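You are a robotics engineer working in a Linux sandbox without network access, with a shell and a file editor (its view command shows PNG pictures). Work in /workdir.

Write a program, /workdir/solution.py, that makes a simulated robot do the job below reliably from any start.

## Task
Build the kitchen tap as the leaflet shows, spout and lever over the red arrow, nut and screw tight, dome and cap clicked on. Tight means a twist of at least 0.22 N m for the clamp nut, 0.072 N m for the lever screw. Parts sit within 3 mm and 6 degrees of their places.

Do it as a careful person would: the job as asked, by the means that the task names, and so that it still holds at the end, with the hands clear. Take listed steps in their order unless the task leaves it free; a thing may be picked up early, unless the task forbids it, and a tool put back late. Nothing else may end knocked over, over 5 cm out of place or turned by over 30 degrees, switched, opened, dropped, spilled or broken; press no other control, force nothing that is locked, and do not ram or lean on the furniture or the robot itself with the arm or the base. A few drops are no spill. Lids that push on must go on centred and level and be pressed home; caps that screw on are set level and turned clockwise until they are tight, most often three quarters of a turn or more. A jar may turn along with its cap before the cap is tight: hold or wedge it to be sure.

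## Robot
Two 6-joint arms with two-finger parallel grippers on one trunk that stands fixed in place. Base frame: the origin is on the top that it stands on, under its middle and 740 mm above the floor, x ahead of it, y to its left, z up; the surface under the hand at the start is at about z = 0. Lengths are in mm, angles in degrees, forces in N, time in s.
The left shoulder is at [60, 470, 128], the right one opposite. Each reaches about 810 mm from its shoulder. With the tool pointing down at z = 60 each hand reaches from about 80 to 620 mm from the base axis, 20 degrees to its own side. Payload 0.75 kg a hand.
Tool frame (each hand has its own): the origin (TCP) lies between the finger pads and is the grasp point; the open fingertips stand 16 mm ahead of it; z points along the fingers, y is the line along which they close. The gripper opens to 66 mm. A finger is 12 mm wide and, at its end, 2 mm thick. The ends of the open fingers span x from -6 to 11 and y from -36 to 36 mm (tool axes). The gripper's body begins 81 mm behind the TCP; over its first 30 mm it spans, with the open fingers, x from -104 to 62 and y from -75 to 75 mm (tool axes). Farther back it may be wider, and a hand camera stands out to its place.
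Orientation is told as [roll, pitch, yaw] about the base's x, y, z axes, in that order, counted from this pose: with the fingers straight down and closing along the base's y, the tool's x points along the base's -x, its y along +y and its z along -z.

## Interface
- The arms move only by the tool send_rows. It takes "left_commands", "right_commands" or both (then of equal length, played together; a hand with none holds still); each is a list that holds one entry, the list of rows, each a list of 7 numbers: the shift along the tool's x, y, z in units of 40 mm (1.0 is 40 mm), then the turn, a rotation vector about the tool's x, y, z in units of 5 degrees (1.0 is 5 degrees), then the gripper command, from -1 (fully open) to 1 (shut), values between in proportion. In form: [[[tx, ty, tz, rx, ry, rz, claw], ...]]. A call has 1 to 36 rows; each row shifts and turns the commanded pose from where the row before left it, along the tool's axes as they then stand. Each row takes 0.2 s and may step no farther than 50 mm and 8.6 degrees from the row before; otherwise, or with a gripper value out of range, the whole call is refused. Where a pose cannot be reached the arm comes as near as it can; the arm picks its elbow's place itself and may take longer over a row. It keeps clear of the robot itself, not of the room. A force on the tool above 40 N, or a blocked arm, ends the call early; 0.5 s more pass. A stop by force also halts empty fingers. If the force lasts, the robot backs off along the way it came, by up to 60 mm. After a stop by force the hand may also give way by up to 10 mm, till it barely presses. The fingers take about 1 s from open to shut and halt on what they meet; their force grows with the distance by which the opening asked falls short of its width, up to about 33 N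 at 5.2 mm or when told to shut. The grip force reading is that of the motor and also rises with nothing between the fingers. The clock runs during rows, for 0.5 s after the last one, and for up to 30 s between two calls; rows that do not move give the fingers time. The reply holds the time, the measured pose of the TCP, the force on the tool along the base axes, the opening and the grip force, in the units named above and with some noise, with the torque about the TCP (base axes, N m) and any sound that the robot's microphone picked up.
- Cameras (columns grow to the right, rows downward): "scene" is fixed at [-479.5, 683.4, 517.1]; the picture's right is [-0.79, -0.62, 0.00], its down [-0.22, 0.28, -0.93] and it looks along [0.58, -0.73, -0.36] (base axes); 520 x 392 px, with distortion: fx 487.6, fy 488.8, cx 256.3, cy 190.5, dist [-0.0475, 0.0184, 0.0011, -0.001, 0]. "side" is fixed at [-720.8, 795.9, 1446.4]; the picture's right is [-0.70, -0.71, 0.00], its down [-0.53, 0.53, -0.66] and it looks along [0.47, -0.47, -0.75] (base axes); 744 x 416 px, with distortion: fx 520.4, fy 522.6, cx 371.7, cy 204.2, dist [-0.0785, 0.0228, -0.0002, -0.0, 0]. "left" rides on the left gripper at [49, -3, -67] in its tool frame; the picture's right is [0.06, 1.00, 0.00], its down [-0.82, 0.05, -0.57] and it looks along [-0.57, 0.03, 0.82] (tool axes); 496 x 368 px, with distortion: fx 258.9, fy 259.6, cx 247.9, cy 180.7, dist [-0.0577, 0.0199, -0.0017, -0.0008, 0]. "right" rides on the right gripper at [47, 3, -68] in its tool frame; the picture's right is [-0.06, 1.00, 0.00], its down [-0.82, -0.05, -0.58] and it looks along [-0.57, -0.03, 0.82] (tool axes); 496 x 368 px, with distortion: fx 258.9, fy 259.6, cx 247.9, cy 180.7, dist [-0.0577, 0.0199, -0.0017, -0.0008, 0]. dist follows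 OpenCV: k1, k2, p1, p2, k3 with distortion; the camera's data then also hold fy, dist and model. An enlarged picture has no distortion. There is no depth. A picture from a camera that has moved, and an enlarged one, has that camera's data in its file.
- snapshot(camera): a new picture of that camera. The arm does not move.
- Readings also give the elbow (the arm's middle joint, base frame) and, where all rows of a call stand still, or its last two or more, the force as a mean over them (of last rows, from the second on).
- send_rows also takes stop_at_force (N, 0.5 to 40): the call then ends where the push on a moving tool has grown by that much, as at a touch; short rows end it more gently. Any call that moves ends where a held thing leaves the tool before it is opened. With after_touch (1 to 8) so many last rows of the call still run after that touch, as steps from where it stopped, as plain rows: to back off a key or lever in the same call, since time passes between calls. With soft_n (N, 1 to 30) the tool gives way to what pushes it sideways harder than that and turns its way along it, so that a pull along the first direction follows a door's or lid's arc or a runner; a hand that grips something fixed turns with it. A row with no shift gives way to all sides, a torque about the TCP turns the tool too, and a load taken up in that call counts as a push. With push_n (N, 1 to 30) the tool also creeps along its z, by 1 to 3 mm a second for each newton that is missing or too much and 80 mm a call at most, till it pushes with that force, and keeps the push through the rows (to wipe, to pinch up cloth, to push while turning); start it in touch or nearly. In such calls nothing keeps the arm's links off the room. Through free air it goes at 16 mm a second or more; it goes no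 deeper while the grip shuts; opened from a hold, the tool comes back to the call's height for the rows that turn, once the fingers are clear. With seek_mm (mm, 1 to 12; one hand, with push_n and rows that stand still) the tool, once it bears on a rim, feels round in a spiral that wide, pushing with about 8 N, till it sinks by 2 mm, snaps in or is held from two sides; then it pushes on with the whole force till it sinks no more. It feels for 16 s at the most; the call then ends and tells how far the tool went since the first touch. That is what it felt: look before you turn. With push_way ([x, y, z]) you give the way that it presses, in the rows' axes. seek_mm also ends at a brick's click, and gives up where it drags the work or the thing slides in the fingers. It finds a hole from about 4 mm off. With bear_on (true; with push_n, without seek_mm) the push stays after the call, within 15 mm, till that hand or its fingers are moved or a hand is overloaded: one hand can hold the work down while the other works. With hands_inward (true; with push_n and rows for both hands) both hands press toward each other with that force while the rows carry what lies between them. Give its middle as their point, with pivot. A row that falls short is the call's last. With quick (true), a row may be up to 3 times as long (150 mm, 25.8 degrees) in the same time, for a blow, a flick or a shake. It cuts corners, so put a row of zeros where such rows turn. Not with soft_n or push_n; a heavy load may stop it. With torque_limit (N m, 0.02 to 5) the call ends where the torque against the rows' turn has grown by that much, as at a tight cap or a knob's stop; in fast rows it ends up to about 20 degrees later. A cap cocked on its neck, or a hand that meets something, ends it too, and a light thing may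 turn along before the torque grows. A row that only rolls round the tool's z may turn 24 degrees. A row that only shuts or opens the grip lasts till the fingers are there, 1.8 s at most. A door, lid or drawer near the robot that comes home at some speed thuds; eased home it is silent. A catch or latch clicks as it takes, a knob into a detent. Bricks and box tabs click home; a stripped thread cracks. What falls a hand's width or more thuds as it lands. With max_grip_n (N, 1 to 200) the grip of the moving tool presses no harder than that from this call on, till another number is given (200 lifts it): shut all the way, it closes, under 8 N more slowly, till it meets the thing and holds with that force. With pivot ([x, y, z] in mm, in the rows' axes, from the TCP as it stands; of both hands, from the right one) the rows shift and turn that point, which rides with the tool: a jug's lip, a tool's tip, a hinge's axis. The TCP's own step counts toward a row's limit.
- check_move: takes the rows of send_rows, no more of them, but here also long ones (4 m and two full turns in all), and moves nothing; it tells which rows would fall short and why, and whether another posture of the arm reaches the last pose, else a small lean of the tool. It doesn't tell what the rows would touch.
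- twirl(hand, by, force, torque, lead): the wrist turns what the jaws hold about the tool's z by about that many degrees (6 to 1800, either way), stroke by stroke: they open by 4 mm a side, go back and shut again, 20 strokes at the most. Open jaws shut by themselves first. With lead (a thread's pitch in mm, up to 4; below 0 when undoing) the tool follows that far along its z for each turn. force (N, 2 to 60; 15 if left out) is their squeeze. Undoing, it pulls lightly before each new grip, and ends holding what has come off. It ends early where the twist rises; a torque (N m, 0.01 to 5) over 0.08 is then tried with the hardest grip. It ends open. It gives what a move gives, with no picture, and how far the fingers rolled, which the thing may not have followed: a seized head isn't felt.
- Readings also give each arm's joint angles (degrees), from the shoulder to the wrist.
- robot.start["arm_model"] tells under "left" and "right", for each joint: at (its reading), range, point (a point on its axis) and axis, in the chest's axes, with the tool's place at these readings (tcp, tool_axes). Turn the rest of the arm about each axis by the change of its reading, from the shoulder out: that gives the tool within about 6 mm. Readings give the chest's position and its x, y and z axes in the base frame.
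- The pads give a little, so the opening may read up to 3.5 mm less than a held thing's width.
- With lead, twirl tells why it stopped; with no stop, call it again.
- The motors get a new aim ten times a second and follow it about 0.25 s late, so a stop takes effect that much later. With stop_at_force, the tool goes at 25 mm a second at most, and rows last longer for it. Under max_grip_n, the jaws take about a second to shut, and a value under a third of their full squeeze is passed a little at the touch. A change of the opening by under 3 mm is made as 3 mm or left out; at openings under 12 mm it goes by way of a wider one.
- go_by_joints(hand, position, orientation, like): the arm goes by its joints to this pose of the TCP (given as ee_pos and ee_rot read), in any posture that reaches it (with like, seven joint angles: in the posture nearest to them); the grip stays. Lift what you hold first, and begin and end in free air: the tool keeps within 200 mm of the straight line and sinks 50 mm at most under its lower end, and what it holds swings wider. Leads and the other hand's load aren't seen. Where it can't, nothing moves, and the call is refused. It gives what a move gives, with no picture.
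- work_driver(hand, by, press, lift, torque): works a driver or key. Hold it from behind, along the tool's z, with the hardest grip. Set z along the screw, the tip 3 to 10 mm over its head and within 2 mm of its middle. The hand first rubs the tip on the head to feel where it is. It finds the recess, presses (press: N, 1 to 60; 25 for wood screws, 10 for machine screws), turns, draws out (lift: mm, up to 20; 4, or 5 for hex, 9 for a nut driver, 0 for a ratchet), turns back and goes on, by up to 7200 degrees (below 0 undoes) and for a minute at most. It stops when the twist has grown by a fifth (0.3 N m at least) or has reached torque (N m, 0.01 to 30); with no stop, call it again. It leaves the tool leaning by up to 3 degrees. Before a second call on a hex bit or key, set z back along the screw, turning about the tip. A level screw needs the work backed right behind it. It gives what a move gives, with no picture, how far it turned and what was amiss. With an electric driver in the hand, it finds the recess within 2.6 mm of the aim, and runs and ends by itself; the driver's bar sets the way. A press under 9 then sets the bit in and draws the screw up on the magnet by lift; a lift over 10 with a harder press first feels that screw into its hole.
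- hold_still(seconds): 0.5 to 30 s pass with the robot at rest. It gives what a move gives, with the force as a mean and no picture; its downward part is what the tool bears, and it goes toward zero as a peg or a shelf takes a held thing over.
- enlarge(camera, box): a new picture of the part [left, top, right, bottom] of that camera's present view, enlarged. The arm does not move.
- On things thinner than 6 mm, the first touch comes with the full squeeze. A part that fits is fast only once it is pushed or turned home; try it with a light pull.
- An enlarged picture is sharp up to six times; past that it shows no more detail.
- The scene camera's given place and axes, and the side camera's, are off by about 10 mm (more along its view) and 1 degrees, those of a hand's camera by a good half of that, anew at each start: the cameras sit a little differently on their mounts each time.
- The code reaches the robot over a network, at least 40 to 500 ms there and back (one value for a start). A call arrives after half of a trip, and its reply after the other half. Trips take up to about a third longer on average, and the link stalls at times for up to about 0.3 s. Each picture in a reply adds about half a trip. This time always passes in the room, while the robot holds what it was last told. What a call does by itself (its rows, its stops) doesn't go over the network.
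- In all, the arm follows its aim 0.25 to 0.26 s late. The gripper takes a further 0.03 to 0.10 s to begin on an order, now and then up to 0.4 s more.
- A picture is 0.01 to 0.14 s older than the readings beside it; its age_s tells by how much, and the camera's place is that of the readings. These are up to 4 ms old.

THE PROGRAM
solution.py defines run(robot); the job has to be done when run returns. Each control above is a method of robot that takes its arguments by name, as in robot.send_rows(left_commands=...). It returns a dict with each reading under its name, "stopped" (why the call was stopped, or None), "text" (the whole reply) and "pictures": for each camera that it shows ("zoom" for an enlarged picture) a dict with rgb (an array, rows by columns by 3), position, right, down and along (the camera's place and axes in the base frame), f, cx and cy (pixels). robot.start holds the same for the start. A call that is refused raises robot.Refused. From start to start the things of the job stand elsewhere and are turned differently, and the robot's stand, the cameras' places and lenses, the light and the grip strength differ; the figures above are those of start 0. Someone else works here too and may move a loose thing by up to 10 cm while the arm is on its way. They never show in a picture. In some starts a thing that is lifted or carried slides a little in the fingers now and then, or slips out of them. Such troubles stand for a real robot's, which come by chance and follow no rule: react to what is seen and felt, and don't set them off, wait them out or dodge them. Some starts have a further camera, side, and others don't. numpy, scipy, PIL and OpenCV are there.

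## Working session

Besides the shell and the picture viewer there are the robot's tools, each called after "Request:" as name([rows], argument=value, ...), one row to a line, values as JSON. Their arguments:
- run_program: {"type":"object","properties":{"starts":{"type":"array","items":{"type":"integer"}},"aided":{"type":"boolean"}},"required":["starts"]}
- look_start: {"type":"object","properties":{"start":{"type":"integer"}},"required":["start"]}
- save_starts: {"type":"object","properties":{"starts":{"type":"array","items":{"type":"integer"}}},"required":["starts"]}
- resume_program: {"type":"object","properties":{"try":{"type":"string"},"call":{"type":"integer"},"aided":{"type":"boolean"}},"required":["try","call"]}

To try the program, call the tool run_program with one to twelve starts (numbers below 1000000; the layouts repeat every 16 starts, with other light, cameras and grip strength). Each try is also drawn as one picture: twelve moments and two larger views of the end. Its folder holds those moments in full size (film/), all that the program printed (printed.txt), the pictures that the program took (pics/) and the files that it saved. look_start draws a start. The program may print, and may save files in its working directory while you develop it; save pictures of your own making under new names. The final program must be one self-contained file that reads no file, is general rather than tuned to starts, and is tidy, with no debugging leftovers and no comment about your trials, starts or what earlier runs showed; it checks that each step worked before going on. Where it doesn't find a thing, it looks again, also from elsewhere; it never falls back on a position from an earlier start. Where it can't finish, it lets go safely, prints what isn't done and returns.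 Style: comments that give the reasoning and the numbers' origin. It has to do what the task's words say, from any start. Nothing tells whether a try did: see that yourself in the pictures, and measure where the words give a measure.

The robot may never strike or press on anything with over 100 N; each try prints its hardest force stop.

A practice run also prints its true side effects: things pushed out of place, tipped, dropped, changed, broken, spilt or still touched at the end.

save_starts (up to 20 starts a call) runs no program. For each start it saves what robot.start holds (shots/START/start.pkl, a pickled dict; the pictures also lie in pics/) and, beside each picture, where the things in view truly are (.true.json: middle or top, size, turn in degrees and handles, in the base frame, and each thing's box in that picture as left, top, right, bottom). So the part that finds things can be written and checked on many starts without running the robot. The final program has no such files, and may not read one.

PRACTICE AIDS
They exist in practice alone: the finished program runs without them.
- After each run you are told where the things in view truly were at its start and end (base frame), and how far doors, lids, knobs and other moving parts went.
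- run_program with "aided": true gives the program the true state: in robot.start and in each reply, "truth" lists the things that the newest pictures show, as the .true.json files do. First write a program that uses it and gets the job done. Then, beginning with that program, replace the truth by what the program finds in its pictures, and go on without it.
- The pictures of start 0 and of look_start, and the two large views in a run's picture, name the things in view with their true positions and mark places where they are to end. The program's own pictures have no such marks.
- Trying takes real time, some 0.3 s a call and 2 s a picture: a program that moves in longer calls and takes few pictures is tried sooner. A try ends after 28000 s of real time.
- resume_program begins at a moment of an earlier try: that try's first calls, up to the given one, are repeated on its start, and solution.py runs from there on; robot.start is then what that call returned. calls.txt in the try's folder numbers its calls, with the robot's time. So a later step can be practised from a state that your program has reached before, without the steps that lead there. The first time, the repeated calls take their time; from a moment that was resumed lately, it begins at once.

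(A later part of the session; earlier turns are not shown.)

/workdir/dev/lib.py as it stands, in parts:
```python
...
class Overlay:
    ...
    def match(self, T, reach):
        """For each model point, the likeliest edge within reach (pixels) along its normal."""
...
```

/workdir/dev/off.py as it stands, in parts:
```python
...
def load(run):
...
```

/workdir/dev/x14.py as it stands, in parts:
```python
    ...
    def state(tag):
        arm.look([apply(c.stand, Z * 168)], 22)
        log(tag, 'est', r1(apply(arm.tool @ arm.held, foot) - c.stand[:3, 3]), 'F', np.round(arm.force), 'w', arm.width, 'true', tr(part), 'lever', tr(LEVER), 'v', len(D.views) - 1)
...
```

```bash
cd /workdir && cp dev/clean_v5.py.txt solution.py; for r in runs/076_start*; do echo "== $r"; grep -E "DROP|ASKEW|RESULT" $r/trace.txt | awk '{k=$2 $3 $4 $5; if ($2=="ASKEW") {a++; if (a>1) next} else if ($2=="DROP") {a=0; n=0} else {n++; if (n>3) next}; print}' | cut -c1-200; done
```

```text
== runs/076_start0
 275.9  DROP base ring from [ -2.5  -1.8 142.5] ([230.0, 60.0, 55.0], 81.0, 0, [50.0, 60.0]) #186
 282.3  RESULT base ring [ 0.1 -0.1 -1.3] h0.0 l0.4 ([230.0, 60.0, 55.0], 81.0, 0, [50.0, 60.0]) 
 329.9  RESULT spout [-0.2 -0.4 -1.3] h1.5 l1.3 ([231.0, 144.0, 101.0], 89.0, 2, [54.0, 147.0]) 
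 374.7  RESULT slip ring [ 0.4  0.1 -1.2] h-0.0 l1.7 ([230.0, 60.0, 109.0], 122.0, 2, [106.0, 113.0]) 
 707.4  DROP dome from [ -1.4  -0.4 170.3] ([226.0, 60.0, 135.0], -92.0, 19, [114.0, 156.0]) #555
 721.1  RESULT dome none ([226.0, 60.0, 135.0], -92.0, 19, [114.0, 156.0])
 737.1    ASKEW [147, 149, 151] dome Fit([231.2  59.7 122.4] h92.2 l18.5 s0.85 n352) true ([226.0, 60.0, 135.0], -92.0, 19, [114.0, 156.0])
 787.8  RESULT dome [ 0.2 -0.5 -0.4] h0.0 l0.0 ([230.0, 60.0, 124.0], 146.0, 0, [112.0, 136.0]) snap
 831.2  RESULT lever [-0.3  0.2 -0.1] h1.1 l4.6 ([229.0, 93.0, 151.0], 91.0, 4, [138.0, 164.0]) 
 864.3  DROP screw from [ -1.   -0.4 202.6] ([239.0, -372.0, 3.0], 37.0, 80, [-4.0, 11.0]) #681
 894.8  RESULT screw none ([239.0, -372.0, 3.0], 37.0, 80, [-4.0, 11.0])
1523.7  RESULT screw [-0.  -0.  -0.2] h0.0 l0.0 ([230.0, 60.0, 157.0], 77.0, 0, [148.0, 166.0]) 
1591.4  DROP cap from [ -1.5   0.4 181.6] ([109.0, 98.0, 5.0], -175.0, 180, [0.0, 11.0]) #1347
1605.3  RESULT cap none ([109.0, 98.0, 5.0], -175.0, 180, [0.0, 11.0])
1616.8    ASKEW [331, 333, 335] cap Fit([232.1  75.1 162.7] h80.7 l28.6 s0.35 n55) true ([109.0, 98.0, 5.0], -175.0, 180, [0.0, 11.0])
1705.2  RESULT cap [0.1 0.4 5. ] h0.0 l0.1 ([229.0, 60.0, 171.0], -11.0, 180, [166.0, 176.0]) 
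1731.4  RESULT cap [0.1 0.7 4.6] h0.0 l0.4 ([229.0, 61.0, 171.0], -11.0, 180, [166.0, 176.0]) 
== runs/076_start1
 287.4  DROP base ring from [  1.2  -1.  136.6] ([330.0, 60.0, 55.0], 96.0, 0, [50.0, 60.0]) #196
 294.4  RESULT base ring [ 0.2 -0.6 -0.9] h-0.0 l0.3 ([330.0, 60.0, 55.0], 96.0, 0, [50.0, 60.0]) 
 316.7  DROP spout from [ -0.6   0.8 156.2] ([167.0, 216.0, 19.0], 40.0, 90, [-14.0, 53.0]) #215
 328.0  RESULT spout [ 0.1 -0.2 19.2] h11.1 l0.3 ([167.0, 216.0, 19.0], 40.0, 90, [-14.0, 53.0]) 
 377.3  RESULT spout none ([167.0, 216.0, 19.0], 40.0, 90, [-14.0, 53.0])
 397.0    ASKEW [120, 122, 124] spout Fit([325.6  70.3 115.9] h86.0 l44.5 s0.23 n78) true ([167.0, 216.0, 19.0], 40.0, 90, [-14.0, 53.0])
 781.9  RESULT spout [-0.1 -0.2 -0.8] h1.9 l1.3 ([329.0, 144.0, 101.0], 90.0, 2, [54.0, 147.0]) 
 806.3  DROP slip ring from [  0.4   1.8 154.8] ([329.0, 61.0, 120.0], 136.0, 21, [106.0, 134.0]) #564
 815.2  RESULT slip ring [ 0.1 -0.5  2.2] h-0.0 l3.0 ([329.0, 61.0, 120.0], 136.0, 21, [106.0, 134.0]) 
 845.6  RESULT slip ring none ([371.0, 127.0, 214.0], 68.0, 49, [187.0, 241.0])
 865.4    ASKEW [227, 229, 231] slip ring Fit([334.3  57.5 118.7] h91.7 l18.9 s0.31 n112) true ([322.0, 40.0, 265.0], -68.0, 26, [249.0, 281.0])
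== runs/076_start12
 266.4  RESULT base ring [-0.  -0.1 -0.9] h0.0 l0.3 ([280.0, 10.0, 55.0], 43.0, 0, [50.0, 60.0]) 
 322.6  RESULT spout [-0.4  0.  -0.9] h-7.3 l1.7 ([281.0, 94.0, 101.0], 89.0, 2, [54.0, 147.0]) 
 374.4  RESULT slip ring [ 0.9  0.  -1. ] h-0.0 l1.7 ([280.0, 11.0, 109.0], -30.0, 2, [106.0, 113.0]) 
 744.2  DROP dome from [ -4.7   0.2 199.2] ([281.0, 8.0, 131.0], -128.0, 12, [111.0, 150.0]) #595
 751.8  RESULT dome none ([281.0, 8.0, 131.0], -128.0, 12, [111.0, 150.0])
 763.9    ASKEW [143, 145, 147] dome Fit([277.7   8.7 118.3] h93.1 l11.3 s0.59 n237) true ([281.0, 8.0, 131.0], -128.0, 12, [111.0, 150.0])
 845.3  RESULT dome [ 0.4 -0.2 -0.4] h0.0 l0.2 ([280.0, 10.0, 124.0], -131.0, 0, [112.0, 136.0]) snap
 920.4  DROP lever from [ -1.1   3.6 192.1] ([279.0, 49.0, 143.0], 91.0, 33, [108.0, 179.0]) #734
 938.1  RESULT lever none ([279.0, 49.0, 143.0], 91.0, 33, [108.0, 179.0])
 947.2    ASKEW [166, 168, 170] lever Fit([277.4  14.9 152.9] h91.2 l31.2 s0.85 n249) true ([279.0, 49.0, 143.0], 91.0, 33, [108.0, 179.0])
 994.7  RESULT lever [-0.6 -0.3 -0.5] h4.3 l3.9 ([278.0, 43.0, 151.0], 94.0, 4, [138.0, 164.0]) 
1074.2  DROP screw from [  2.2   2.6 193.2] ([284.0, 32.0, 163.0], 3.0, 92, [157.0, 169.0]) #848
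1103.0  RESULT screw none ([284.0, 32.0, 163.0], 4.0, 92, [157.0, 169.0])
== runs/076_start13
 301.3  DROP base ring from [ -1.9   0.2 147.3] ([278.0, 10.0, 123.0], 62.0, 22, [104.0, 141.0]) #174
 309.5  RESULT base ring [-0.  -0.1  5.1] h0.0 l1.1 ([278.0, 10.0, 123.0], 62.0, 22, [104.0, 141.0]) 
 356.4  RESULT base ring [-0.  -0.3  4.9] h-0.0 l0.6 ([278.0, 10.0, 122.0], 62.0, 22, [103.0, 141.0]) 
 391.9  RESULT base ring [-0.2  0.1  4.9] h0.0 l1.2 ([277.0, 10.0, 122.0], 62.0, 24, [102.0, 142.0]) 
 584.9    ASKEW [122, 124, 126] base ring Fit([280.5  11.3 117.2] h95.7 l21.6 s0.84 n382) true ([278.0, 10.0, 122.0], 61.0, 21, [104.0, 141.0])
 763.1  DROP slip ring from [  1.2   0.9 160. ] ([280.0, 11.0, 120.0], 122.0, 17, [110.0, 130.0]) #484
 771.4  RESULT slip ring [ 0.1 -0.   7.9] h-0.1 l3.6 ([280.0, 11.0, 120.0], 122.0, 17, [110.0, 130.0]) 
 804.5  RESULT slip ring [ 0.1  0.1 -2.1] h-0.0 l0.3 ([281.0, 9.0, 120.0], 120.0, 24, [106.0, 135.0]) 
 968.0  RESULT cartridge [-0.7  0.8 -0.4] h8.1 l0.5 ([280.0, 9.0, 124.0], 91.0, 0, [91.0, 157.0]) 
1336.8  DROP dome from [ -5.1   1.5 193.3] ([278.0, 10.0, 130.0], -102.0, 13, [110.0, 151.0]) #849
1354.2  RESULT dome none ([278.0, 10.0, 130.0], -102.0, 13, [110.0, 151.0])
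1372.4    ASKEW [185, 187, 189] dome Fit([283.1  12.3 120.6] h93.7 l13.1 s0.46 n190) true ([278.0, 10.0, 130.0], -102.0, 13, [110.0, 151.0])
== runs/076_start2
 302.9  DROP base ring from [ -2.1   0.8 151.2] ([130.0, 138.0, 5.0], 157.0, 0, [0.0, 10.0]) #218
 309.4  RESULT base ring [-0.3  0.   4. ] h-0.0 l0.1 ([130.0, 138.0, 5.0], 157.0, 0, [0.0, 10.0]) 
 358.5  RESULT base ring [-0.2 -0.4  4.8] h0.0 l0.8 ([130.0, 138.0, 5.0], 157.0, 0, [0.0, 10.0]) 
 414.2  RESULT base ring [ 0.  -0.   5.4] h-0.0 l0.9 ([130.0, 138.0, 5.0], 157.0, 0, [0.0, 10.0]) 
 694.0     ASKEW [133, 135, 137] base ring Fit([332.1  67.2 119.5] h90.8 l42.3 s0.28 n126) true ([130.0, 138.0, 5.0], 157.0, 0, [0.0, 10.0])
1004.0  DROP cartridge from [ -1.3   0.9 137.8] ([329.0, 60.0, 156.0], 90.0, 24, [116.0, 197.0]) #849
1021.6  RESULT cartridge none ([341.0, 47.0, 141.0], 62.0, 71, [107.0, 176.0])
1041.8    ASKEW [175, 177, 179] cartridge Fit([328.2  64.4 121.2] h82.5 l50.5 s0.24 n117) true ([341.0, 47.0, 141.0], 62.0, 71, [107.0, 176.0])
== runs/076_start3
 329.6  RESULT base ring [ 0.1  0.3 -0.9] h-0.0 l0.4 ([279.0, 10.0, 55.0], -59.0, 0, [50.0, 60.0]) 
 351.4  DROP spout from [ -0.4   2.4 161.8] ([376.0, 102.0, 19.0], 90.0, 90, [-14.0, 53.0]) #260
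 358.6  RESULT spout [-0.4 -0.1 20.3] h15.3 l1.9 ([376.0, 102.0, 19.0], 90.0, 90, [-14.0, 53.0]) thud
 404.4  RESULT spout [ 0.3 -0.2 17.8] h-4.8 l1.7 ([376.0, 102.0, 19.0], 90.0, 90, [-14.0, 53.0]) thud
 452.8  RESULT spout [-0.3  0.1 18. ] h2.9 l1.5 ([376.0, 102.0, 19.0], 90.0, 90, [-14.0, 53.0]) thud
 790.0     ASKEW [139, 141, 143] spout Fit([268.8   7.  119.5] h85.1 l31.6 s0.21 n71) true ([376.0, 102.0, 19.0], 90.0, 90, [-14.0, 53.0])
== runs/076_start5
 239.8  DROP base ring from [ -5.1   0.8 139.4] ([50.0, 61.0, 5.0], -104.0, 180, [0.0, 10.0]) #172
 247.6  RESULT base ring [0.1 0.2 5.1] h0.0 l1.2 ([50.0, 61.0, 5.0], -104.0, 180, [0.0, 10.0]) 
 298.6  RESULT base ring [-0.1 -0.   5.3] h0.0 l1.5 ([50.0, 61.0, 5.0], -104.0, 180, [0.0, 10.0]) 
 351.7  RESULT base ring [-0.1 -0.1  4.8] h-0.0 l0.7 ([50.0, 61.0, 5.0], -104.0, 180, [0.0, 10.0]) 
 716.5    ASKEW [129, 131, 133] base ring Fit([324.8  15.8 119.9] h100.9 l41.0 s0.30 n135) true ([50.0, 61.0, 5.0], -104.0, 180, [0.0, 10.0])
1445.5  DROP lever from [ -1.7   4.  207.8] ([330.0, 46.0, 143.0], 90.0, 32, [108.0, 179.0]) #1244
1456.5  RESULT lever none ([330.0, 46.0, 143.0], 90.0, 32, [108.0, 179.0])
1464.8    ASKEW [197, 199, 201] lever Fit([330.7  17.  152.3] h90.6 l32.0 s0.83 n244) true ([330.0, 46.0, 143.0], 90.0, 32, [108.0, 179.0])
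1503.8  RESULT lever [-0.3 -0.3 -0. ] h1.2 l4.1 ([329.0, 44.0, 151.0], 91.0, 4, [138.0, 164.0]) 
1576.0  DROP screw from [ -1.1  -0.7 187.1] ([330.0, 9.0, 165.0], 14.0, 23, [155.0, 176.0]) #1345
1598.5  RESULT screw [0.  0.  8.8] h0.0 l0.0 ([330.0, 9.0, 165.0], 13.0, 23, [155.0, 176.0]) 
1821.1  RESULT screw [0.  0.  5.9] h0.0 l0.0 ([328.0, 15.0, 165.0], -40.0, 46, [155.0, 176.0]) 
1956.1  RESULT screw [0.  0.  0.9] h0.0 l0.0 ([328.0, 15.0, 165.0], -66.0, 47, [156.0, 175.0]) 
== runs/076_start7
 275.3  RESULT base ring [-0.3  0.1 -0.5] h-0.0 l0.3 ([280.0, 9.0, 55.0], 112.0, 0, [50.0, 60.0]) 
 299.9  DROP spout from [  2.6   0.7 161.4] ([365.0, 97.0, 19.0], 105.0, 90, [-14.0, 53.0]) #224
 306.2  RESULT spout [ 0.1  0.2 19.9] h5.8 l1.3 ([365.0, 97.0, 19.0], 105.0, 90, [-14.0, 53.0]) thud
 353.8  RESULT spout [ 0.2 -0.1 18.7] h-0.8 l0.6 ([365.0, 97.0, 19.0], 105.0, 90, [-14.0, 53.0]) thud
 406.0  RESULT spout [ 0.  -0.2 16.3] h0.8 l2.6 ([365.0, 97.0, 19.0], 105.0, 90, [-14.0, 53.0]) thud
 714.5    ASKEW [131, 133, 135] spout Fit([284.1  14.5 121.3] h91.4 l16.6 s0.16 n52) true ([365.0, 97.0, 19.0], 105.0, 90, [-14.0, 53.0])
1166.2  DROP clamp nut from [  0.2  -1.3 191.4] ([280.0, 10.0, 126.0], -166.0, 0, [119.0, 133.0]) #920
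1173.6  RESULT clamp nut [0.1 0.4 4. ] h-1.2 l0.3 ([280.0, 10.0, 126.0], -166.0, 0, [119.0, 133.0]) 
1297.2  RESULT clamp nut [-0.1  0.6 -0.5] h0.1 l0.4 ([280.0, 10.0, 122.0], -165.0, 0, [115.0, 129.0]) 
1359.5  DROP dome from [ -1.    4.3 198.5] ([280.0, 14.0, 134.0], 32.0, 17, [112.0, 157.0]) #1069
1367.2  RESULT dome none ([280.0, 14.0, 134.0], 32.0, 17, [112.0, 157.0])
1386.5    ASKEW [208, 210, 212] dome Fit([280.3  14.3 121.5] h85.7 l16.6 s0.90 n362) true ([280.0, 14.0, 134.0], 32.0, 17, [112.0, 157.0])
1441.0  RESULT dome [ 0.1 -0.3 -0.1] h-0.0 l0.2 ([280.0, 10.0, 124.0], -162.0, 0, [112.0, 136.0]) snap
1519.1  DROP lever from [ -3.7   1.  197.2] ([129.0, -23.0, 15.0], 96.0, 90, [-10.0, 40.0]) #1187
1536.7  RESULT lever none ([129.0, -23.0, 15.0], 96.0, 90, [-10.0, 40.0])
1546.2    ASKEW [228, 230, 232] lever Fit([285.6  22.7 154.2] h92.3 l17.2 s0.29 n92) true ([129.0, -23.0, 15.0], 96.0, 90, [-10.0, 40.0])
1685.0  RESULT lever [-0.9  0.1  0.1] h0.8 l3.9 ([280.0, 43.0, 151.0], 91.0, 4, [138.0, 164.0]) 
1761.9  DROP screw from [ -1.8   0.4 204.3] ([277.0, 13.0, 165.0], -73.0, 42, [154.0, 176.0]) #1351
1783.1  RESULT screw none ([275.0, 13.0, 166.0], -74.0, 51, [155.0, 176.0])
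== runs/076_start8
 265.7  DROP base ring from [  2.3   4.1 154.6] ([481.0, 35.0, 28.0], -51.0, 90, [-6.0, 62.0]) #170
 273.7  RESULT base ring [-0.3 -0.1  5.1] h0.0 l1.1 ([481.0, 35.0, 28.0], -51.0, 90, [-6.0, 62.0]) 
 337.3  RESULT base ring [-0.3 -0.1  4.2] h0.0 l0.4 ([481.0, 35.0, 28.0], -51.0, 90, [-6.0, 62.0]) 
 403.5  RESULT base ring none ([481.0, 35.0, 28.0], -51.0, 90, [-6.0, 62.0])
 425.0    ASKEW [113, 115, 117] base ring Fit([273.2   9.4 114.5] h85.5 l42.6 s0.30 n137) true ([481.0, 35.0, 28.0], -51.0, 90, [-6.0, 62.0])
== runs/076_start9
 281.8  RESULT base ring [-0.3 -0.2 -1.5] h-0.0 l0.4 ([280.0, 59.0, 55.0], 137.0, 0, [50.0, 60.0]) 
 343.3  RESULT spout [-0.2 -0.4 -0.9] h1.7 l1.6 ([280.0, 144.0, 101.0], 90.0, 2, [54.0, 147.0]) 
 390.9  RESULT slip ring [ 0.2  0.3 -1.2] h0.0 l2.3 ([280.0, 60.0, 109.0], -146.0, 2, [106.0, 113.0]) 
 478.0  DROP clamp nut from [ -0.5  -1.5 171.2] ([277.0, 58.0, 135.0], 176.0, 23, [115.0, 154.0]) #384
 490.7  RESULT clamp nut none ([277.0, 58.0, 135.0], 176.0, 23, [115.0, 154.0])
 506.6    ASKEW [134, 136, 138] clamp nut Fit([277.2  59.5 127.2] h105.2 l22.5 s0.83 n313) true ([277.0, 58.0, 135.0], 176.0, 23, [115.0, 154.0])
 665.0  RESULT clamp nut [-0.5  0.8 -0.4] h1.9 l0.6 ([280.0, 60.0, 122.0], 17.0, 0, [115.0, 129.0]) 
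 731.0  DROP dome from [  0.7  -4.5 168.8] ([282.0, 59.0, 131.0], 51.0, 13, [112.0, 150.0]) #574
 743.6  RESULT dome none ([282.0, 59.0, 131.0], 51.0, 13, [112.0, 150.0])
 759.2    ASKEW [154, 156, 158] dome Fit([280.9  61.5 122.4] h88.9 l13.8 s0.43 n172) true ([282.0, 59.0, 131.0], 51.0, 13, [112.0, 150.0])
1020.3  RESULT dome [-0.1  0.3 -0.8] h0.0 l0.2 ([280.0, 60.0, 124.0], 36.0, 0, [112.0, 136.0]) snap
1104.5  DROP lever from [ -1.8   0.3 169.8] ([257.0, 177.0, 9.0], -6.0, 0, [0.0, 18.0]) #926
1120.7  RESULT lever none ([257.0, 177.0, 9.0], -6.0, 0, [0.0, 18.0])
1136.1    ASKEW [336, 338, 340] lever Fit([283.9  55.1 148.3] h96.1 l41.9 s0.30 n113) true ([257.0, 177.0, 9.0], -6.0, 0, [0.0, 18.0])
1268.0  RESULT lever [ 1.2 -0.2  1. ] h2.7 l3.3 ([278.0, 93.0, 151.0], 93.0, 4, [138.0, 164.0]) 
1341.4  DROP screw from [ -0.8   4.8 210.2] ([284.0, 85.0, 163.0], -179.0, 93, [157.0, 169.0]) #1088
1367.0  RESULT screw none ([284.0, 85.0, 163.0], -179.0, 93, [157.0, 169.0])
```

```bash
cd /workdir && awk '$1>860 && $1<1720' runs/076_start0/trace.txt | grep -E "=====|!!|take\(|set_down|put_on|locate|tighten|RESULT|BEST v[0-9]+ (lever|cap)|>>|rake" | cut -c1-215 | head -70; python3 - <<'EOF'
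import pickle
L=pickle.load(open('/workdir/runs/076_start0/log.pkl','rb')); last=None
for i,(n,k,r) in enumerate(L):
    for t in r.get('truth',[]):
        if t['name']=='tap lever' and r.get('clock',0)>830:
            c=[round(x/6) for x in t['centre']]
            if c!=last: print(i,r.get('clock'),t['centre'],t['tilt']); last=c
EOF
```

```text
 864.3  >> send_rows heard: thud
 868.8  ===== screw ([239.0, -372.0, 3.0], 37.0, 80, [-4.0, 11.0]) #684
 894.8   !! feel_screw the screw is not in the lever
 894.8  RESULT screw none ([239.0, -372.0, 3.0], 37.0, 80, [-4.0, 11.0])
 900.0  ===== screw ([239.0, -372.0, 3.0], 37.0, 80, [-4.0, 11.0]) #713
 900.0  locate(screw) #713
 982.7     BEST v200 cap Fit([ 251.5 -286.4   -1.4] h-9.1 l6.7 s0.95 n37) mark [ 252.5 -286.6    7.1] true ([251.0, -287.0, 5.0], 46.0, 0, [0.0, 11.0]) [('cap', 0.26), ('scre', 0.2)]
 984.2     BEST v201 cap Fit([ 252.6 -286.6    2.7] h4.4 l0.3 s0.89 n48) mark [ 252.6 -286.6   11.2] true ([251.0, -287.0, 5.0], 46.0, 0, [0.0, 11.0]) [('cap', 0.89), ('scre', 0.2)]
1100.4  locate -> True
1100.4   take(right,screw,[-12.8   0.    4.8] h180.0 l100.0) #896
1116.4    set_down(right,[130.  -70.    4.2] h90.0 l80.0) #912
1135.1  locate(screw) #924
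1135.1  locate -> True
1135.1  take(left,screw,[-9.   0.  11.2] h180.0 l133.0) #924
1156.1  put_on(screw) #937
1321.6  tighten(screw) #1141
1500.4  tighten -> 0.11
1523.7  RESULT screw [-0.  -0.  -0.2] h0.0 l0.0 ([230.0, 60.0, 157.0], 77.0, 0, [148.0, 166.0]) 
1523.7  ===== cap ([251.0, -287.0, 5.0], 46.0, 0, [0.0, 11.0]) #1304
1523.7  locate(cap) #1304
1523.7  locate -> True
1523.7   take(right,cap,[ 3.6 -1.  18.3] h165.0 l180.0) #1304
1532.1     BEST v321 cap Fit([ 252.8 -286.8   -1.1] h10.0 l0.2 s0.96 n53) mark [ 252.8 -286.8    7.4] true ([251.0, -287.0, 5.0], 46.0, 0, [0.0, 11.0]) [('cap', 0.96)]
1541.7    set_down(right,[130. -70.   0.] h105.0 l0.0) #1318
1560.0  locate(cap) #1330
1560.0  locate -> True
1560.0  take(left,cap,[-0.  -3.7 18.3] h90.0 l180.0) #1330
1572.2    BEST v324 cap Fit([129.4 -69.   -0.5] h104.7 l0.0 s0.87 n48) mark [129.4 -69.    8. ] true ([128.0, -69.0, 5.0], 146.0, 0, [0.0, 11.0]) [('cap', 0.87)]
1591.4  >> send_rows heard: thud
1596.0  ===== cap ([109.0, 98.0, 5.0], -175.0, 180, [0.0, 11.0]) #1350
1605.3  RESULT cap none ([109.0, 98.0, 5.0], -175.0, 180, [0.0, 11.0])
1605.3  ===== cap ([109.0, 98.0, 5.0], -175.0, 180, [0.0, 11.0]) #1357
1605.3  locate(cap) #1357
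1632.4     BEST v341 cap Fit([222.1  -6.2  57.4] h-90.0 l87.8 s0.60 n35) mark [222.1 -14.7  57.8] true ([109.0, 98.0, 5.0], -175.0, 180, [0.0, 11.0]) [('cap', 0.6)]
1634.9     BEST v342 cap Fit([211.9  -0.5  63.9] h177.4 l90.2 s0.34 n20) mark [220.4  -0.6  63.8] true ([109.0, 98.0, 5.0], -175.0, 180, [0.0, 11.0]) [('cap', 0.34)]
1644.4     BEST v343 cap Fit([109.8  97.3   0.6] h0.0 l0.0 s0.97 n31) mark [109.8  97.3   9.1] true ([109.0, 98.0, 5.0], -175.0, 180, [0.0, 11.0]) [('cap', 0.97)]
1644.4  locate -> True
1644.4   take(left,cap,[ 5.8  3.3 -6.9] h30.0 l50.0) #1383
1653.0     BEST v344 cap Fit([110.4  97.2   9.7] h-180.0 l179.9 s1.00 n15) mark [110.4  97.2   1.2] true ([109.0, 98.0, 5.0], -175.0, 180, [0.0, 11.0]) [('cap', 1.0)]
1653.0     !! relook the cap has turned
1653.0    !! take the cap has turned
1653.0   !! bring the cap has turned
1657.6  ===== cap ([109.0, 98.0, 5.0], -175.0, 180, [0.0, 11.0]) #1388
1657.6  locate(cap) #1388
1657.6  locate -> True
1657.6  take(left,cap,[ 1.   3.6 18.3] h-105.0 l180.0) #1388
1661.5    BEST v345 cap Fit([109.7  97.2   1.9] h0.1 l0.2 s0.98 n54) mark [109.7  97.2  10.4] true ([109.0, 98.0, 5.0], -175.0, 180, [0.0, 11.0]) [('cap', 0.98)]
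1671.5  put_on(cap) #1400
1705.2  RESULT cap [0.1 0.4 5. ] h0.0 l0.1 ([229.0, 60.0, 171.0], -11.0, 180, [166.0, 176.0]) 
664 831.2 [229.0, 93.0, 151.0] 4
679 864.3 [68.0, 2.0, 7.0] 6
```

```bash
cd /workdir && export OMP_NUM_THREADS=1 && awk '$1>828 && $1<870' runs/076_start0/trace.txt | cut -c1-200; python3 dev/pv.py 3 0.8 076_start0 $(awk '$1>828 && $1<870' runs/076_start0/trace.txt | grep -oE " v[0-9]+ " | tr -d ' v' | uniq | sed 's/$/r/') $(awk '$1>828 && $1<870' runs/076_start0/trace.txt | grep -oE "peek [0-9]+" | cut -d' ' -f2)r 344r 345r
```

```text
 831.2  grip [66.]  w 65.7 F [ 3. -6.  3.] tip [230. 133. 211.]
 831.2  fit v161 lever Fit([231.1  59.4 143.9] h91.1 l4.6 s0.85 n134)
 831.2  RESULT lever [-0.3  0.2 -0.1] h1.1 l4.6 ([229.0, 93.0, 151.0], 91.0, 4, [138.0, 164.0]) 
 831.2  ===== screw ([152.0, 98.0, 4.0], 174.0, 79, [-3.0, 10.0]) #666
 831.2  locate(screw) #666
 831.2  locate -> True
 831.2  take(left,screw,[-8.1  0.  12. ] h180.0 l138.0) #666
 837.2   relook(left,screw) #667
 837.2    BEST v162 screw Fit([148.3  98.2   4. ] h174.3 l79.9 s0.92 n63) mark [153.2  97.7   3.2] true ([152.0, 98.0, 4.0], 174.0, 79, [-3.0, 10.0]) [('scre', 0.92)]
 839.2   . [ -1.5   0.8 -33.9] [ 1.3 -0.2 -0.5] got [ -2.8   0.6 -33.9] at [149.5  97.7  25.9] F [-0. -2.  2.] M [ 0.14 -0.03  0.16] w 24.2
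 840.1   . [ 0.8  0.3 -6.8] [ 0.3 -0.1 -0.2] got [ 0.3 -0.4 -6.5] at [149.8  97.2  19.4] F [-1. -2.  3.] M [ 0.12 -0.06  0.16] w 24.2
 841.0   . [ 0.4  0.4 -1.1] [-0.1  0.   0.2] got [ 0.2  0.8 -1.3] at [150.   98.   18.1] F [ 0. -1.  2.] M [ 0.11 -0.12  0.11] w 24.2
 841.0   settle True 3 [ 0.5 -0.  -1.9] [-0.1  0.   0.3]
 841.8   . [ 0.2  0.  -5. ] [-0.   0.   0.1] got [ 0.4 -0.7 -5.5] at [150.4  97.3  12.6] F [-2. -1.  2.] M [ 0.14 -0.12  0.14] w 24.2
 842.5   . [ 0.   0.2 -5. ] [-0.   0.   0.1] got [ 0.8  0.4 -4.6] at [151.2  97.7   8. ] F [-1. -1.  2.] M [ 0.1  -0.07  0.1 ] w 24.2
 843.3   . [-0.2  0.1 -3.9] [ 0.   0.1 -0. ] got [-0.  -0.3 -3.5] at [151.2  97.4   4.5] F [ 0. -3.  2.] M [ 0.14 -0.09  0.13] w 24.2
 843.3   sink 4.4 n 3 miss [-0.6  0.6 -0.1] [ 0.2  0.2 -0. ] F [ 0. -3.  2.]
 844.9   grip [0.] 200 w 7.8 F [-0. -0.  3.] tip [148.4  98.    1.6]
 846.3   fit v163 screw Fit([148.2 101.9  32.4] h171.3 l77.9 s0.72 n46)
 846.3   hold change [ 0.7 -1.8 -0.   0.1 -0.1  0. ] w 7.8 true ([152.0, 102.0, 32.0], 149.0, 79, [26.0, 39.0])
 864.3  >> send_rows heard: thud
 864.3  grip [20.6]  w 20.9 F [ 1. -6.  3.] tip [232.   61.1 200.8]
 864.3  peek 164
 864.3  DROP screw from [ -1.   -0.4 202.6] ([239.0, -372.0, 3.0], 37.0, 80, [-4.0, 11.0]) #681
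 864.3  recover() #681
 866.6   grip [30.9] 200 w 30.9 F [ 0. -3.  2.] tip [231.3  61.2 200. ]
 868.8  ===== screw ([239.0, -372.0, 3.0], 37.0, 80, [-4.0, 11.0]) #684
 868.8  feel_screw() #684
```

View /workdir/v/a.png

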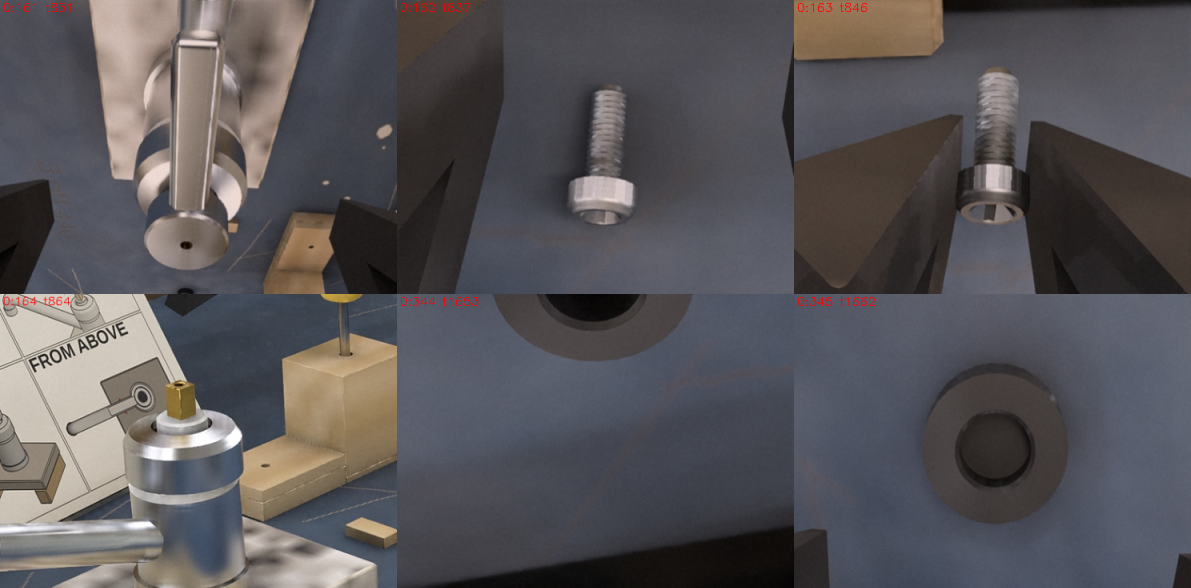

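```bash
cd /workdir && cat > dev/slips2.py <<'EOF'
import glob,pickle,numpy as np,re
n=0
for run in sorted(glob.glob('runs/0*')):
    if not re.match(r'runs/0(24|25|33|34|38|41|49)_',run): continue
    try: L=pickle.load(open(run+'/log.pkl','rb')); S=pickle.load(open(run+'/state.pkl','rb'))
    except Exception: continue
    n+=1; st=S['stand'][:2,3]; t0={}; seen=set()
    for i,(name,kw,r) in enumerate(L):
        if 'left_width' not in r: continue
        sn=S['snaps'].get(i)
        if not sn: continue
        for s in ('left','right'):
            p=sn[s][2]
            if not p: t0.pop(s,None); continue
            if s not in t0: t0[s]=[L[i-1][2].get('clock'),L[i-1][2].get(s+'_width'),False]
            if not t0[s][2] and t0[s][1]>5 and sn[s][1]==0 and (r[s+'_width']<t0[s][1]-5 or 'left the tool' in (r.get('stopped') or '')):
                t0[s][2]=True; q=np.array(r[s+'_ee_pos'])
                print(run[5:],p,'after %.0fs'%(r['clock']-t0[s][0]),'z %.0f'%q[2],'from tap %.0f'%np.linalg.norm(q[:2]-st))
print(n)
EOF
python3 dev/slips2.py
```

```text
024_start48 cartridge after 2s z 77 from tap 161
024_start53 clamp nut after 6s z 131 from tap 120
025_start61 spout after 9s z 223 from tap 109
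025_start62 clamp nut after 40s z 178 from tap 44
025_start76 screw after 2s z 44 from tap 105
025_start76 cap after 5s z 186 from tap 180
034_start112 lever after 2s z 46 from tap 148
034_start114 cartridge after 2s z 78 from tap 149
034_start114 clamp nut after 5s z 222 from tap 198
034_start114 lever after 2s z 52 from tap 156
034_start114 lever after 4s z 122 from tap 203
034_start116 lever after 16s z 78 from tap 135
038_start124 cap after 10s z 69 from tap 144
038_start125 lever after 5s z 54 from tap 124
041_start131 base ring after 6s z 125 from tap 123
041_start131 base ring after 2s z 56 from tap 145
041_start131 spout after 5s z 207 from tap 149
041_start131 lever after 5s z 140 from tap 149
041_start138 dome after 33s z 115 from tap 10
041_start168 dome after 46s z 92 from tap 9
049_start224 dome after 39s z 108 from tap 10
049_start228 base ring after 9s z 234 from tap 20
049_start229 slip ring after 6s z 248 from tap 183
049_start229 cartridge after 5s z 211 from tap 180
049_start229 clamp nut after 4s z 145 from tap 141
049_start229 lever after 5s z 175 from tap 163
049_start231 dome after 2s z 55 from tap 288
049_start232 cartridge after 4s z 86 from tap 125
69
```

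```bash
cd /workdir && export OMP_NUM_THREADS=1 && grep -E "BEST v[0-9]+ base ring|RESULT base ring" runs/076_start5/trace.txt | awk '$1<240 || $1>716' | cut -c1-220; python3 - <<'EOF'
import glob,pickle,re
for run in sorted(glob.glob('/workdir/runs/0*')):
    try: L=pickle.load(open(run+'/log.pkl','rb'))
    except Exception: continue
    seen={}
    for n,k,r in L:
        for t in r.get('truth',[]):
            if t['name'] in('base ring','slip ring','clamp nut') and t['tilt']>60 and t['centre'][2]<135: seen.setdefault((t['name'],round(t['tilt'],-1)),t['centre'])
    if seen: print(run[14:],seen)
EOF
```

```text
 112.7     BEST v77 base ring Fit([142.9 250.5   0.1] h-0.0 l0.1 s0.97 n148) mark [142.9 250.5  10.1] true ([145.0, 248.0, 5.0], 50.0, 0, [0.0, 10.0]) [('base', 0.97), ('slip', 0.38), ('spou', 0.31)]
 216.2    BEST v103 base ring Fit([143.4 250.1  -0.2] h0.3 l0.2 s0.97 n147) mark [143.4 250.1   9.8] true ([145.0, 248.0, 5.0], 50.0, 0, [0.0, 10.0]) [('base', 0.97)]
 728.1     BEST v139 base ring Fit([50.2 62.9 -0. ] h0.0 l0.0 s0.88 n133) mark [50.2 62.9 10. ] true ([50.0, 61.0, 5.0], -104.0, 180, [0.0, 10.0]) [('base', 0.88), ('slip', 0.45), ('spou', 0.34)]
 733.5     BEST v140 base ring Fit([50.  62.6 -0.5] h0.2 l0.0 s0.97 n147) mark [50.  62.6  9.5] true ([50.0, 61.0, 5.0], -104.0, 180, [0.0, 10.0]) [('base', 0.97)]
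 768.6    BEST v143 base ring Fit([200.5  40.3  -0.4] h-163.7 l0.2 s0.95 n144) mark [200.5  40.2   9.6] true ([200.0, 37.0, 5.0], 91.0, 180, [0.0, 10.0]) [('base', 0.95)]
 826.9  RESULT base ring [-0.2 -0.2 -1. ] h-0.0 l0.3 ([330.0, 10.0, 55.0], 76.0, 180, [50.0, 60.0]) 
011_start16 {('base ring', 80): [240.0, 37.0, 106.0]}
025_start62 {('clamp nut', 60): [412.0, 122.0, 36.0]}
026_start12 {('clamp nut', 180): [298.0, -432.0, 7.0]}
049_start228 {('base ring', 150): [11.0, -93.0, 17.0], ('base ring', 180): [21.0, -85.0, 5.0]}
076_start5 {('base ring', 180): [50.0, 61.0, 5.0]}
076_start8 {('base ring', 90): [481.0, 35.0, 28.0]}
```

```bash
cd /workdir && export OMP_NUM_THREADS=1 && python3 dev/pv.py 3 0.9 076_start5 103r 140r 143r 076_start13 185 187 189 076_start9 154 156 158
```

```text
(no output)
```

View /workdir/v/a.png

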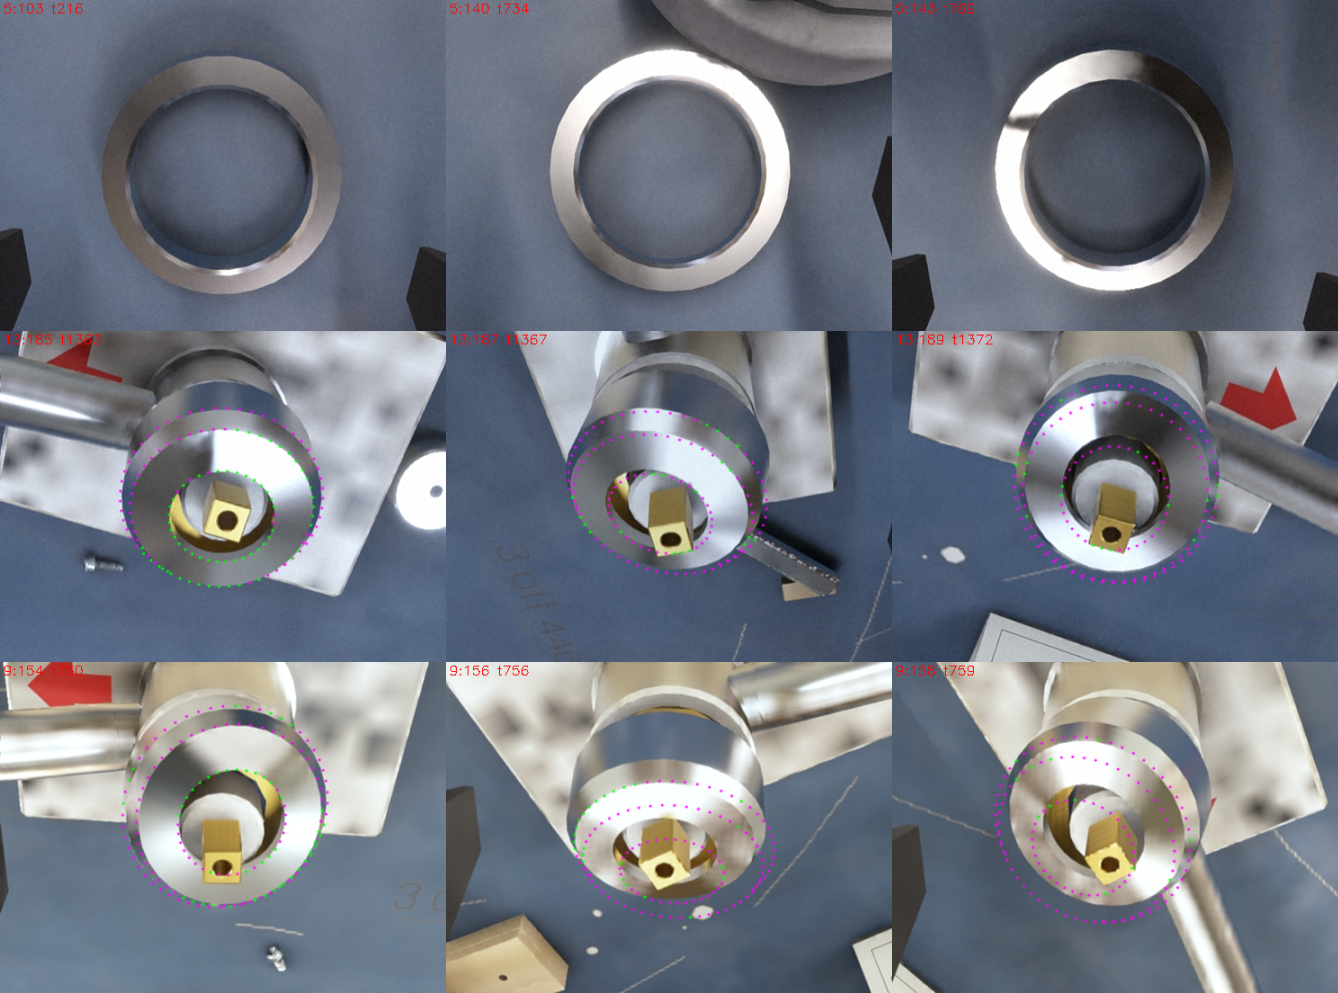

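```bash
cd /workdir && ls src dev | head -150 && wc -l src/*.py && diff -r src dev/src_v5 | head -200; md5sum solution.py
```

```text
dev:
aid.py
aims.py
aq.py
base0.py
clean_v1.py.txt
clean_v2.py.txt
clean_v3.py.txt
clean_v4.py.txt
clean_v5.py.txt
cr.py
dbg.py
dims.py
ds.py
e1.py
e2.py
e3.py
e4.py
e5.py
ed.py
feas.py
fs.py
fs2.py
ins.py
jq.py
jt.py
lib.py
mkres.py
o.sh
off.py
ol.py
plot.py
pm.py
probe.txt
pv.py
res.py
s.sh
sh.py
slips.py
slips2.py
smoke.py
src_v2
src_v3
src_v4
src_v5
st1.py
st2.py
st3.py
sv.py
t.sh
t1.py
t10.py
t11.py
t12.py
t13.py
t14.py
t15.py
t16.py
t17.py
t18.py
t19.py
t2.py
t20.py
t21.py
t22.py
t23.py
t24.py
t25.py
t26.py
t27.py
t28.py
t29.py
t3.py
t30.py
t31.py
t32.py
t33.py
t34.py
t35.py
t36.py
t4.py
t40.py
t41.py
t42.py
t43.py
t44.py
t45.py
t5.py
t6.py
t7.py
t8.py
t9.py
tr.py
tw.py
tw2.py
tw3.py
tw4.py
x1.py
x10.py
x11.py
x12.py
x13.py
x14.py
x15.py
x2.py
x3.py
x4.py
x5.py
x6.py
x7.py
x8.py
x9.py

src:
00_head.py
10_geometry.py
20_chain.py
30_arm.py
40_vision.py
45_shapes.py
46_parts.py
50_calib.py
60_room.py
70_cell.py
72_bench.py
75_survey.py
80_handling.py
90_job.py
    25 src/00_head.py
    89 src/10_geometry.py
    65 src/20_chain.py
   281 src/30_arm.py
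   221 src/40_vision.py
    66 src/45_shapes.py
   231 src/46_parts.py
   118 src/50_calib.py
   100 src/60_room.py
   154 src/70_cell.py
   148 src/72_bench.py
   329 src/75_survey.py
   287 src/80_handling.py
   378 src/90_job.py
  2492 total
diff -r src/46_parts.py dev/src_v5/46_parts.py
186,191d185
< def level_with_top(part):
<     """The part's height when its underside is level with the top of the tap as built before it."""
<     tops = [other.seat + other.corners[:, 2].max() for other in before(part) if other is not SPOUT]
<     return max(tops + [BODY_TOP]) - part.corners[:, 2].min()
< 
< 
222,231d215
< 
< 
< def fit_askew(views, part, home):
<     """The pose of a part that has dropped onto the tap and hangs there, by all of these pictures together."""
<     top = shift(Z * (part.entry - part.seat)) @ home
<     guesses = [top @ shift((compass(way) - Z) * tilt / 6) @ turn(compass(way + 90) * tilt)  # it slides as it tips
<                for tilt in (10, 20, 30, 40) for way in range(0, 360, 20)]
<     overlays = [Overlay(v, v.camera, part.outline, v.fingers()) for v in (view.reduced(top[:3, 3], 0.5) for view in views)]
<     starts = [fit_part(view, part, guesses, 12, LEANING).pose for view in views]
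<     return max((refine(overlays, T, T, LEANING) for T in starts), key=worth)
diff -r src/75_survey.py dev/src_v5/75_survey.py
276,284d275
<     def peer_at_tap(self, part):
<         """Look from several sides whether a part that was lost over the tap hangs on its top."""
<         arm, top = self.fitter, apply(self.stand, Z * part.entry)
<         arm.opening = FULL_OPENING
<         if views := [arm.look(top + part.mark / 2, 45) for _ in self.tour(arm, top, (200,), (-10, 5), 3)]:
<             fit = fit_askew(views, part, self.home(part))
<             if fit.share > 0.55 and fit.pose[2, 3] > part.seat + 2:  # any lower, it is the part beneath
<                 self.places[part] = fit.pose
< 
288,289d278
<         if part in self.first_seen.keys() - self.places.keys() and math.dist(near, tap) < 50:
<             self.peer_at_tap(part)
diff -r src/80_handling.py dev/src_v5/80_handling.py
106a107,111
>     def level_with_top(self, part):
>         """The part's height when its underside is level with the top of the tap as built before it."""
>         tops = [other.seat + other.corners[:, 2].max() for other in before(part) if other is not SPOUT]
>         return max(tops + [BODY_TOP]) - part.corners[:, 2].min()
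> 
108c113
<         rise = level_with_top(part) + 10 - part.seat
---
>         rise = self.level_with_top(part) + 10 - part.seat
diff -r src/90_job.py dev/src_v5/90_job.py
52c52
<         arm, top, foot = self.fitter, level_with_top(part), Z * part.corners[:, 2].min()
---
>         arm, top, foot = self.fitter, self.level_with_top(part), Z * part.corners[:, 2].min()
208c208
<                 above = max(level_with_top(part) - height, self.places[part][2, 3]) - part.seat
---
>                 above = max(self.level_with_top(part) - height, self.places[part][2, 3]) - part.seat
807d9c272fc869550da0ff327d78dd2e  solution.py
```

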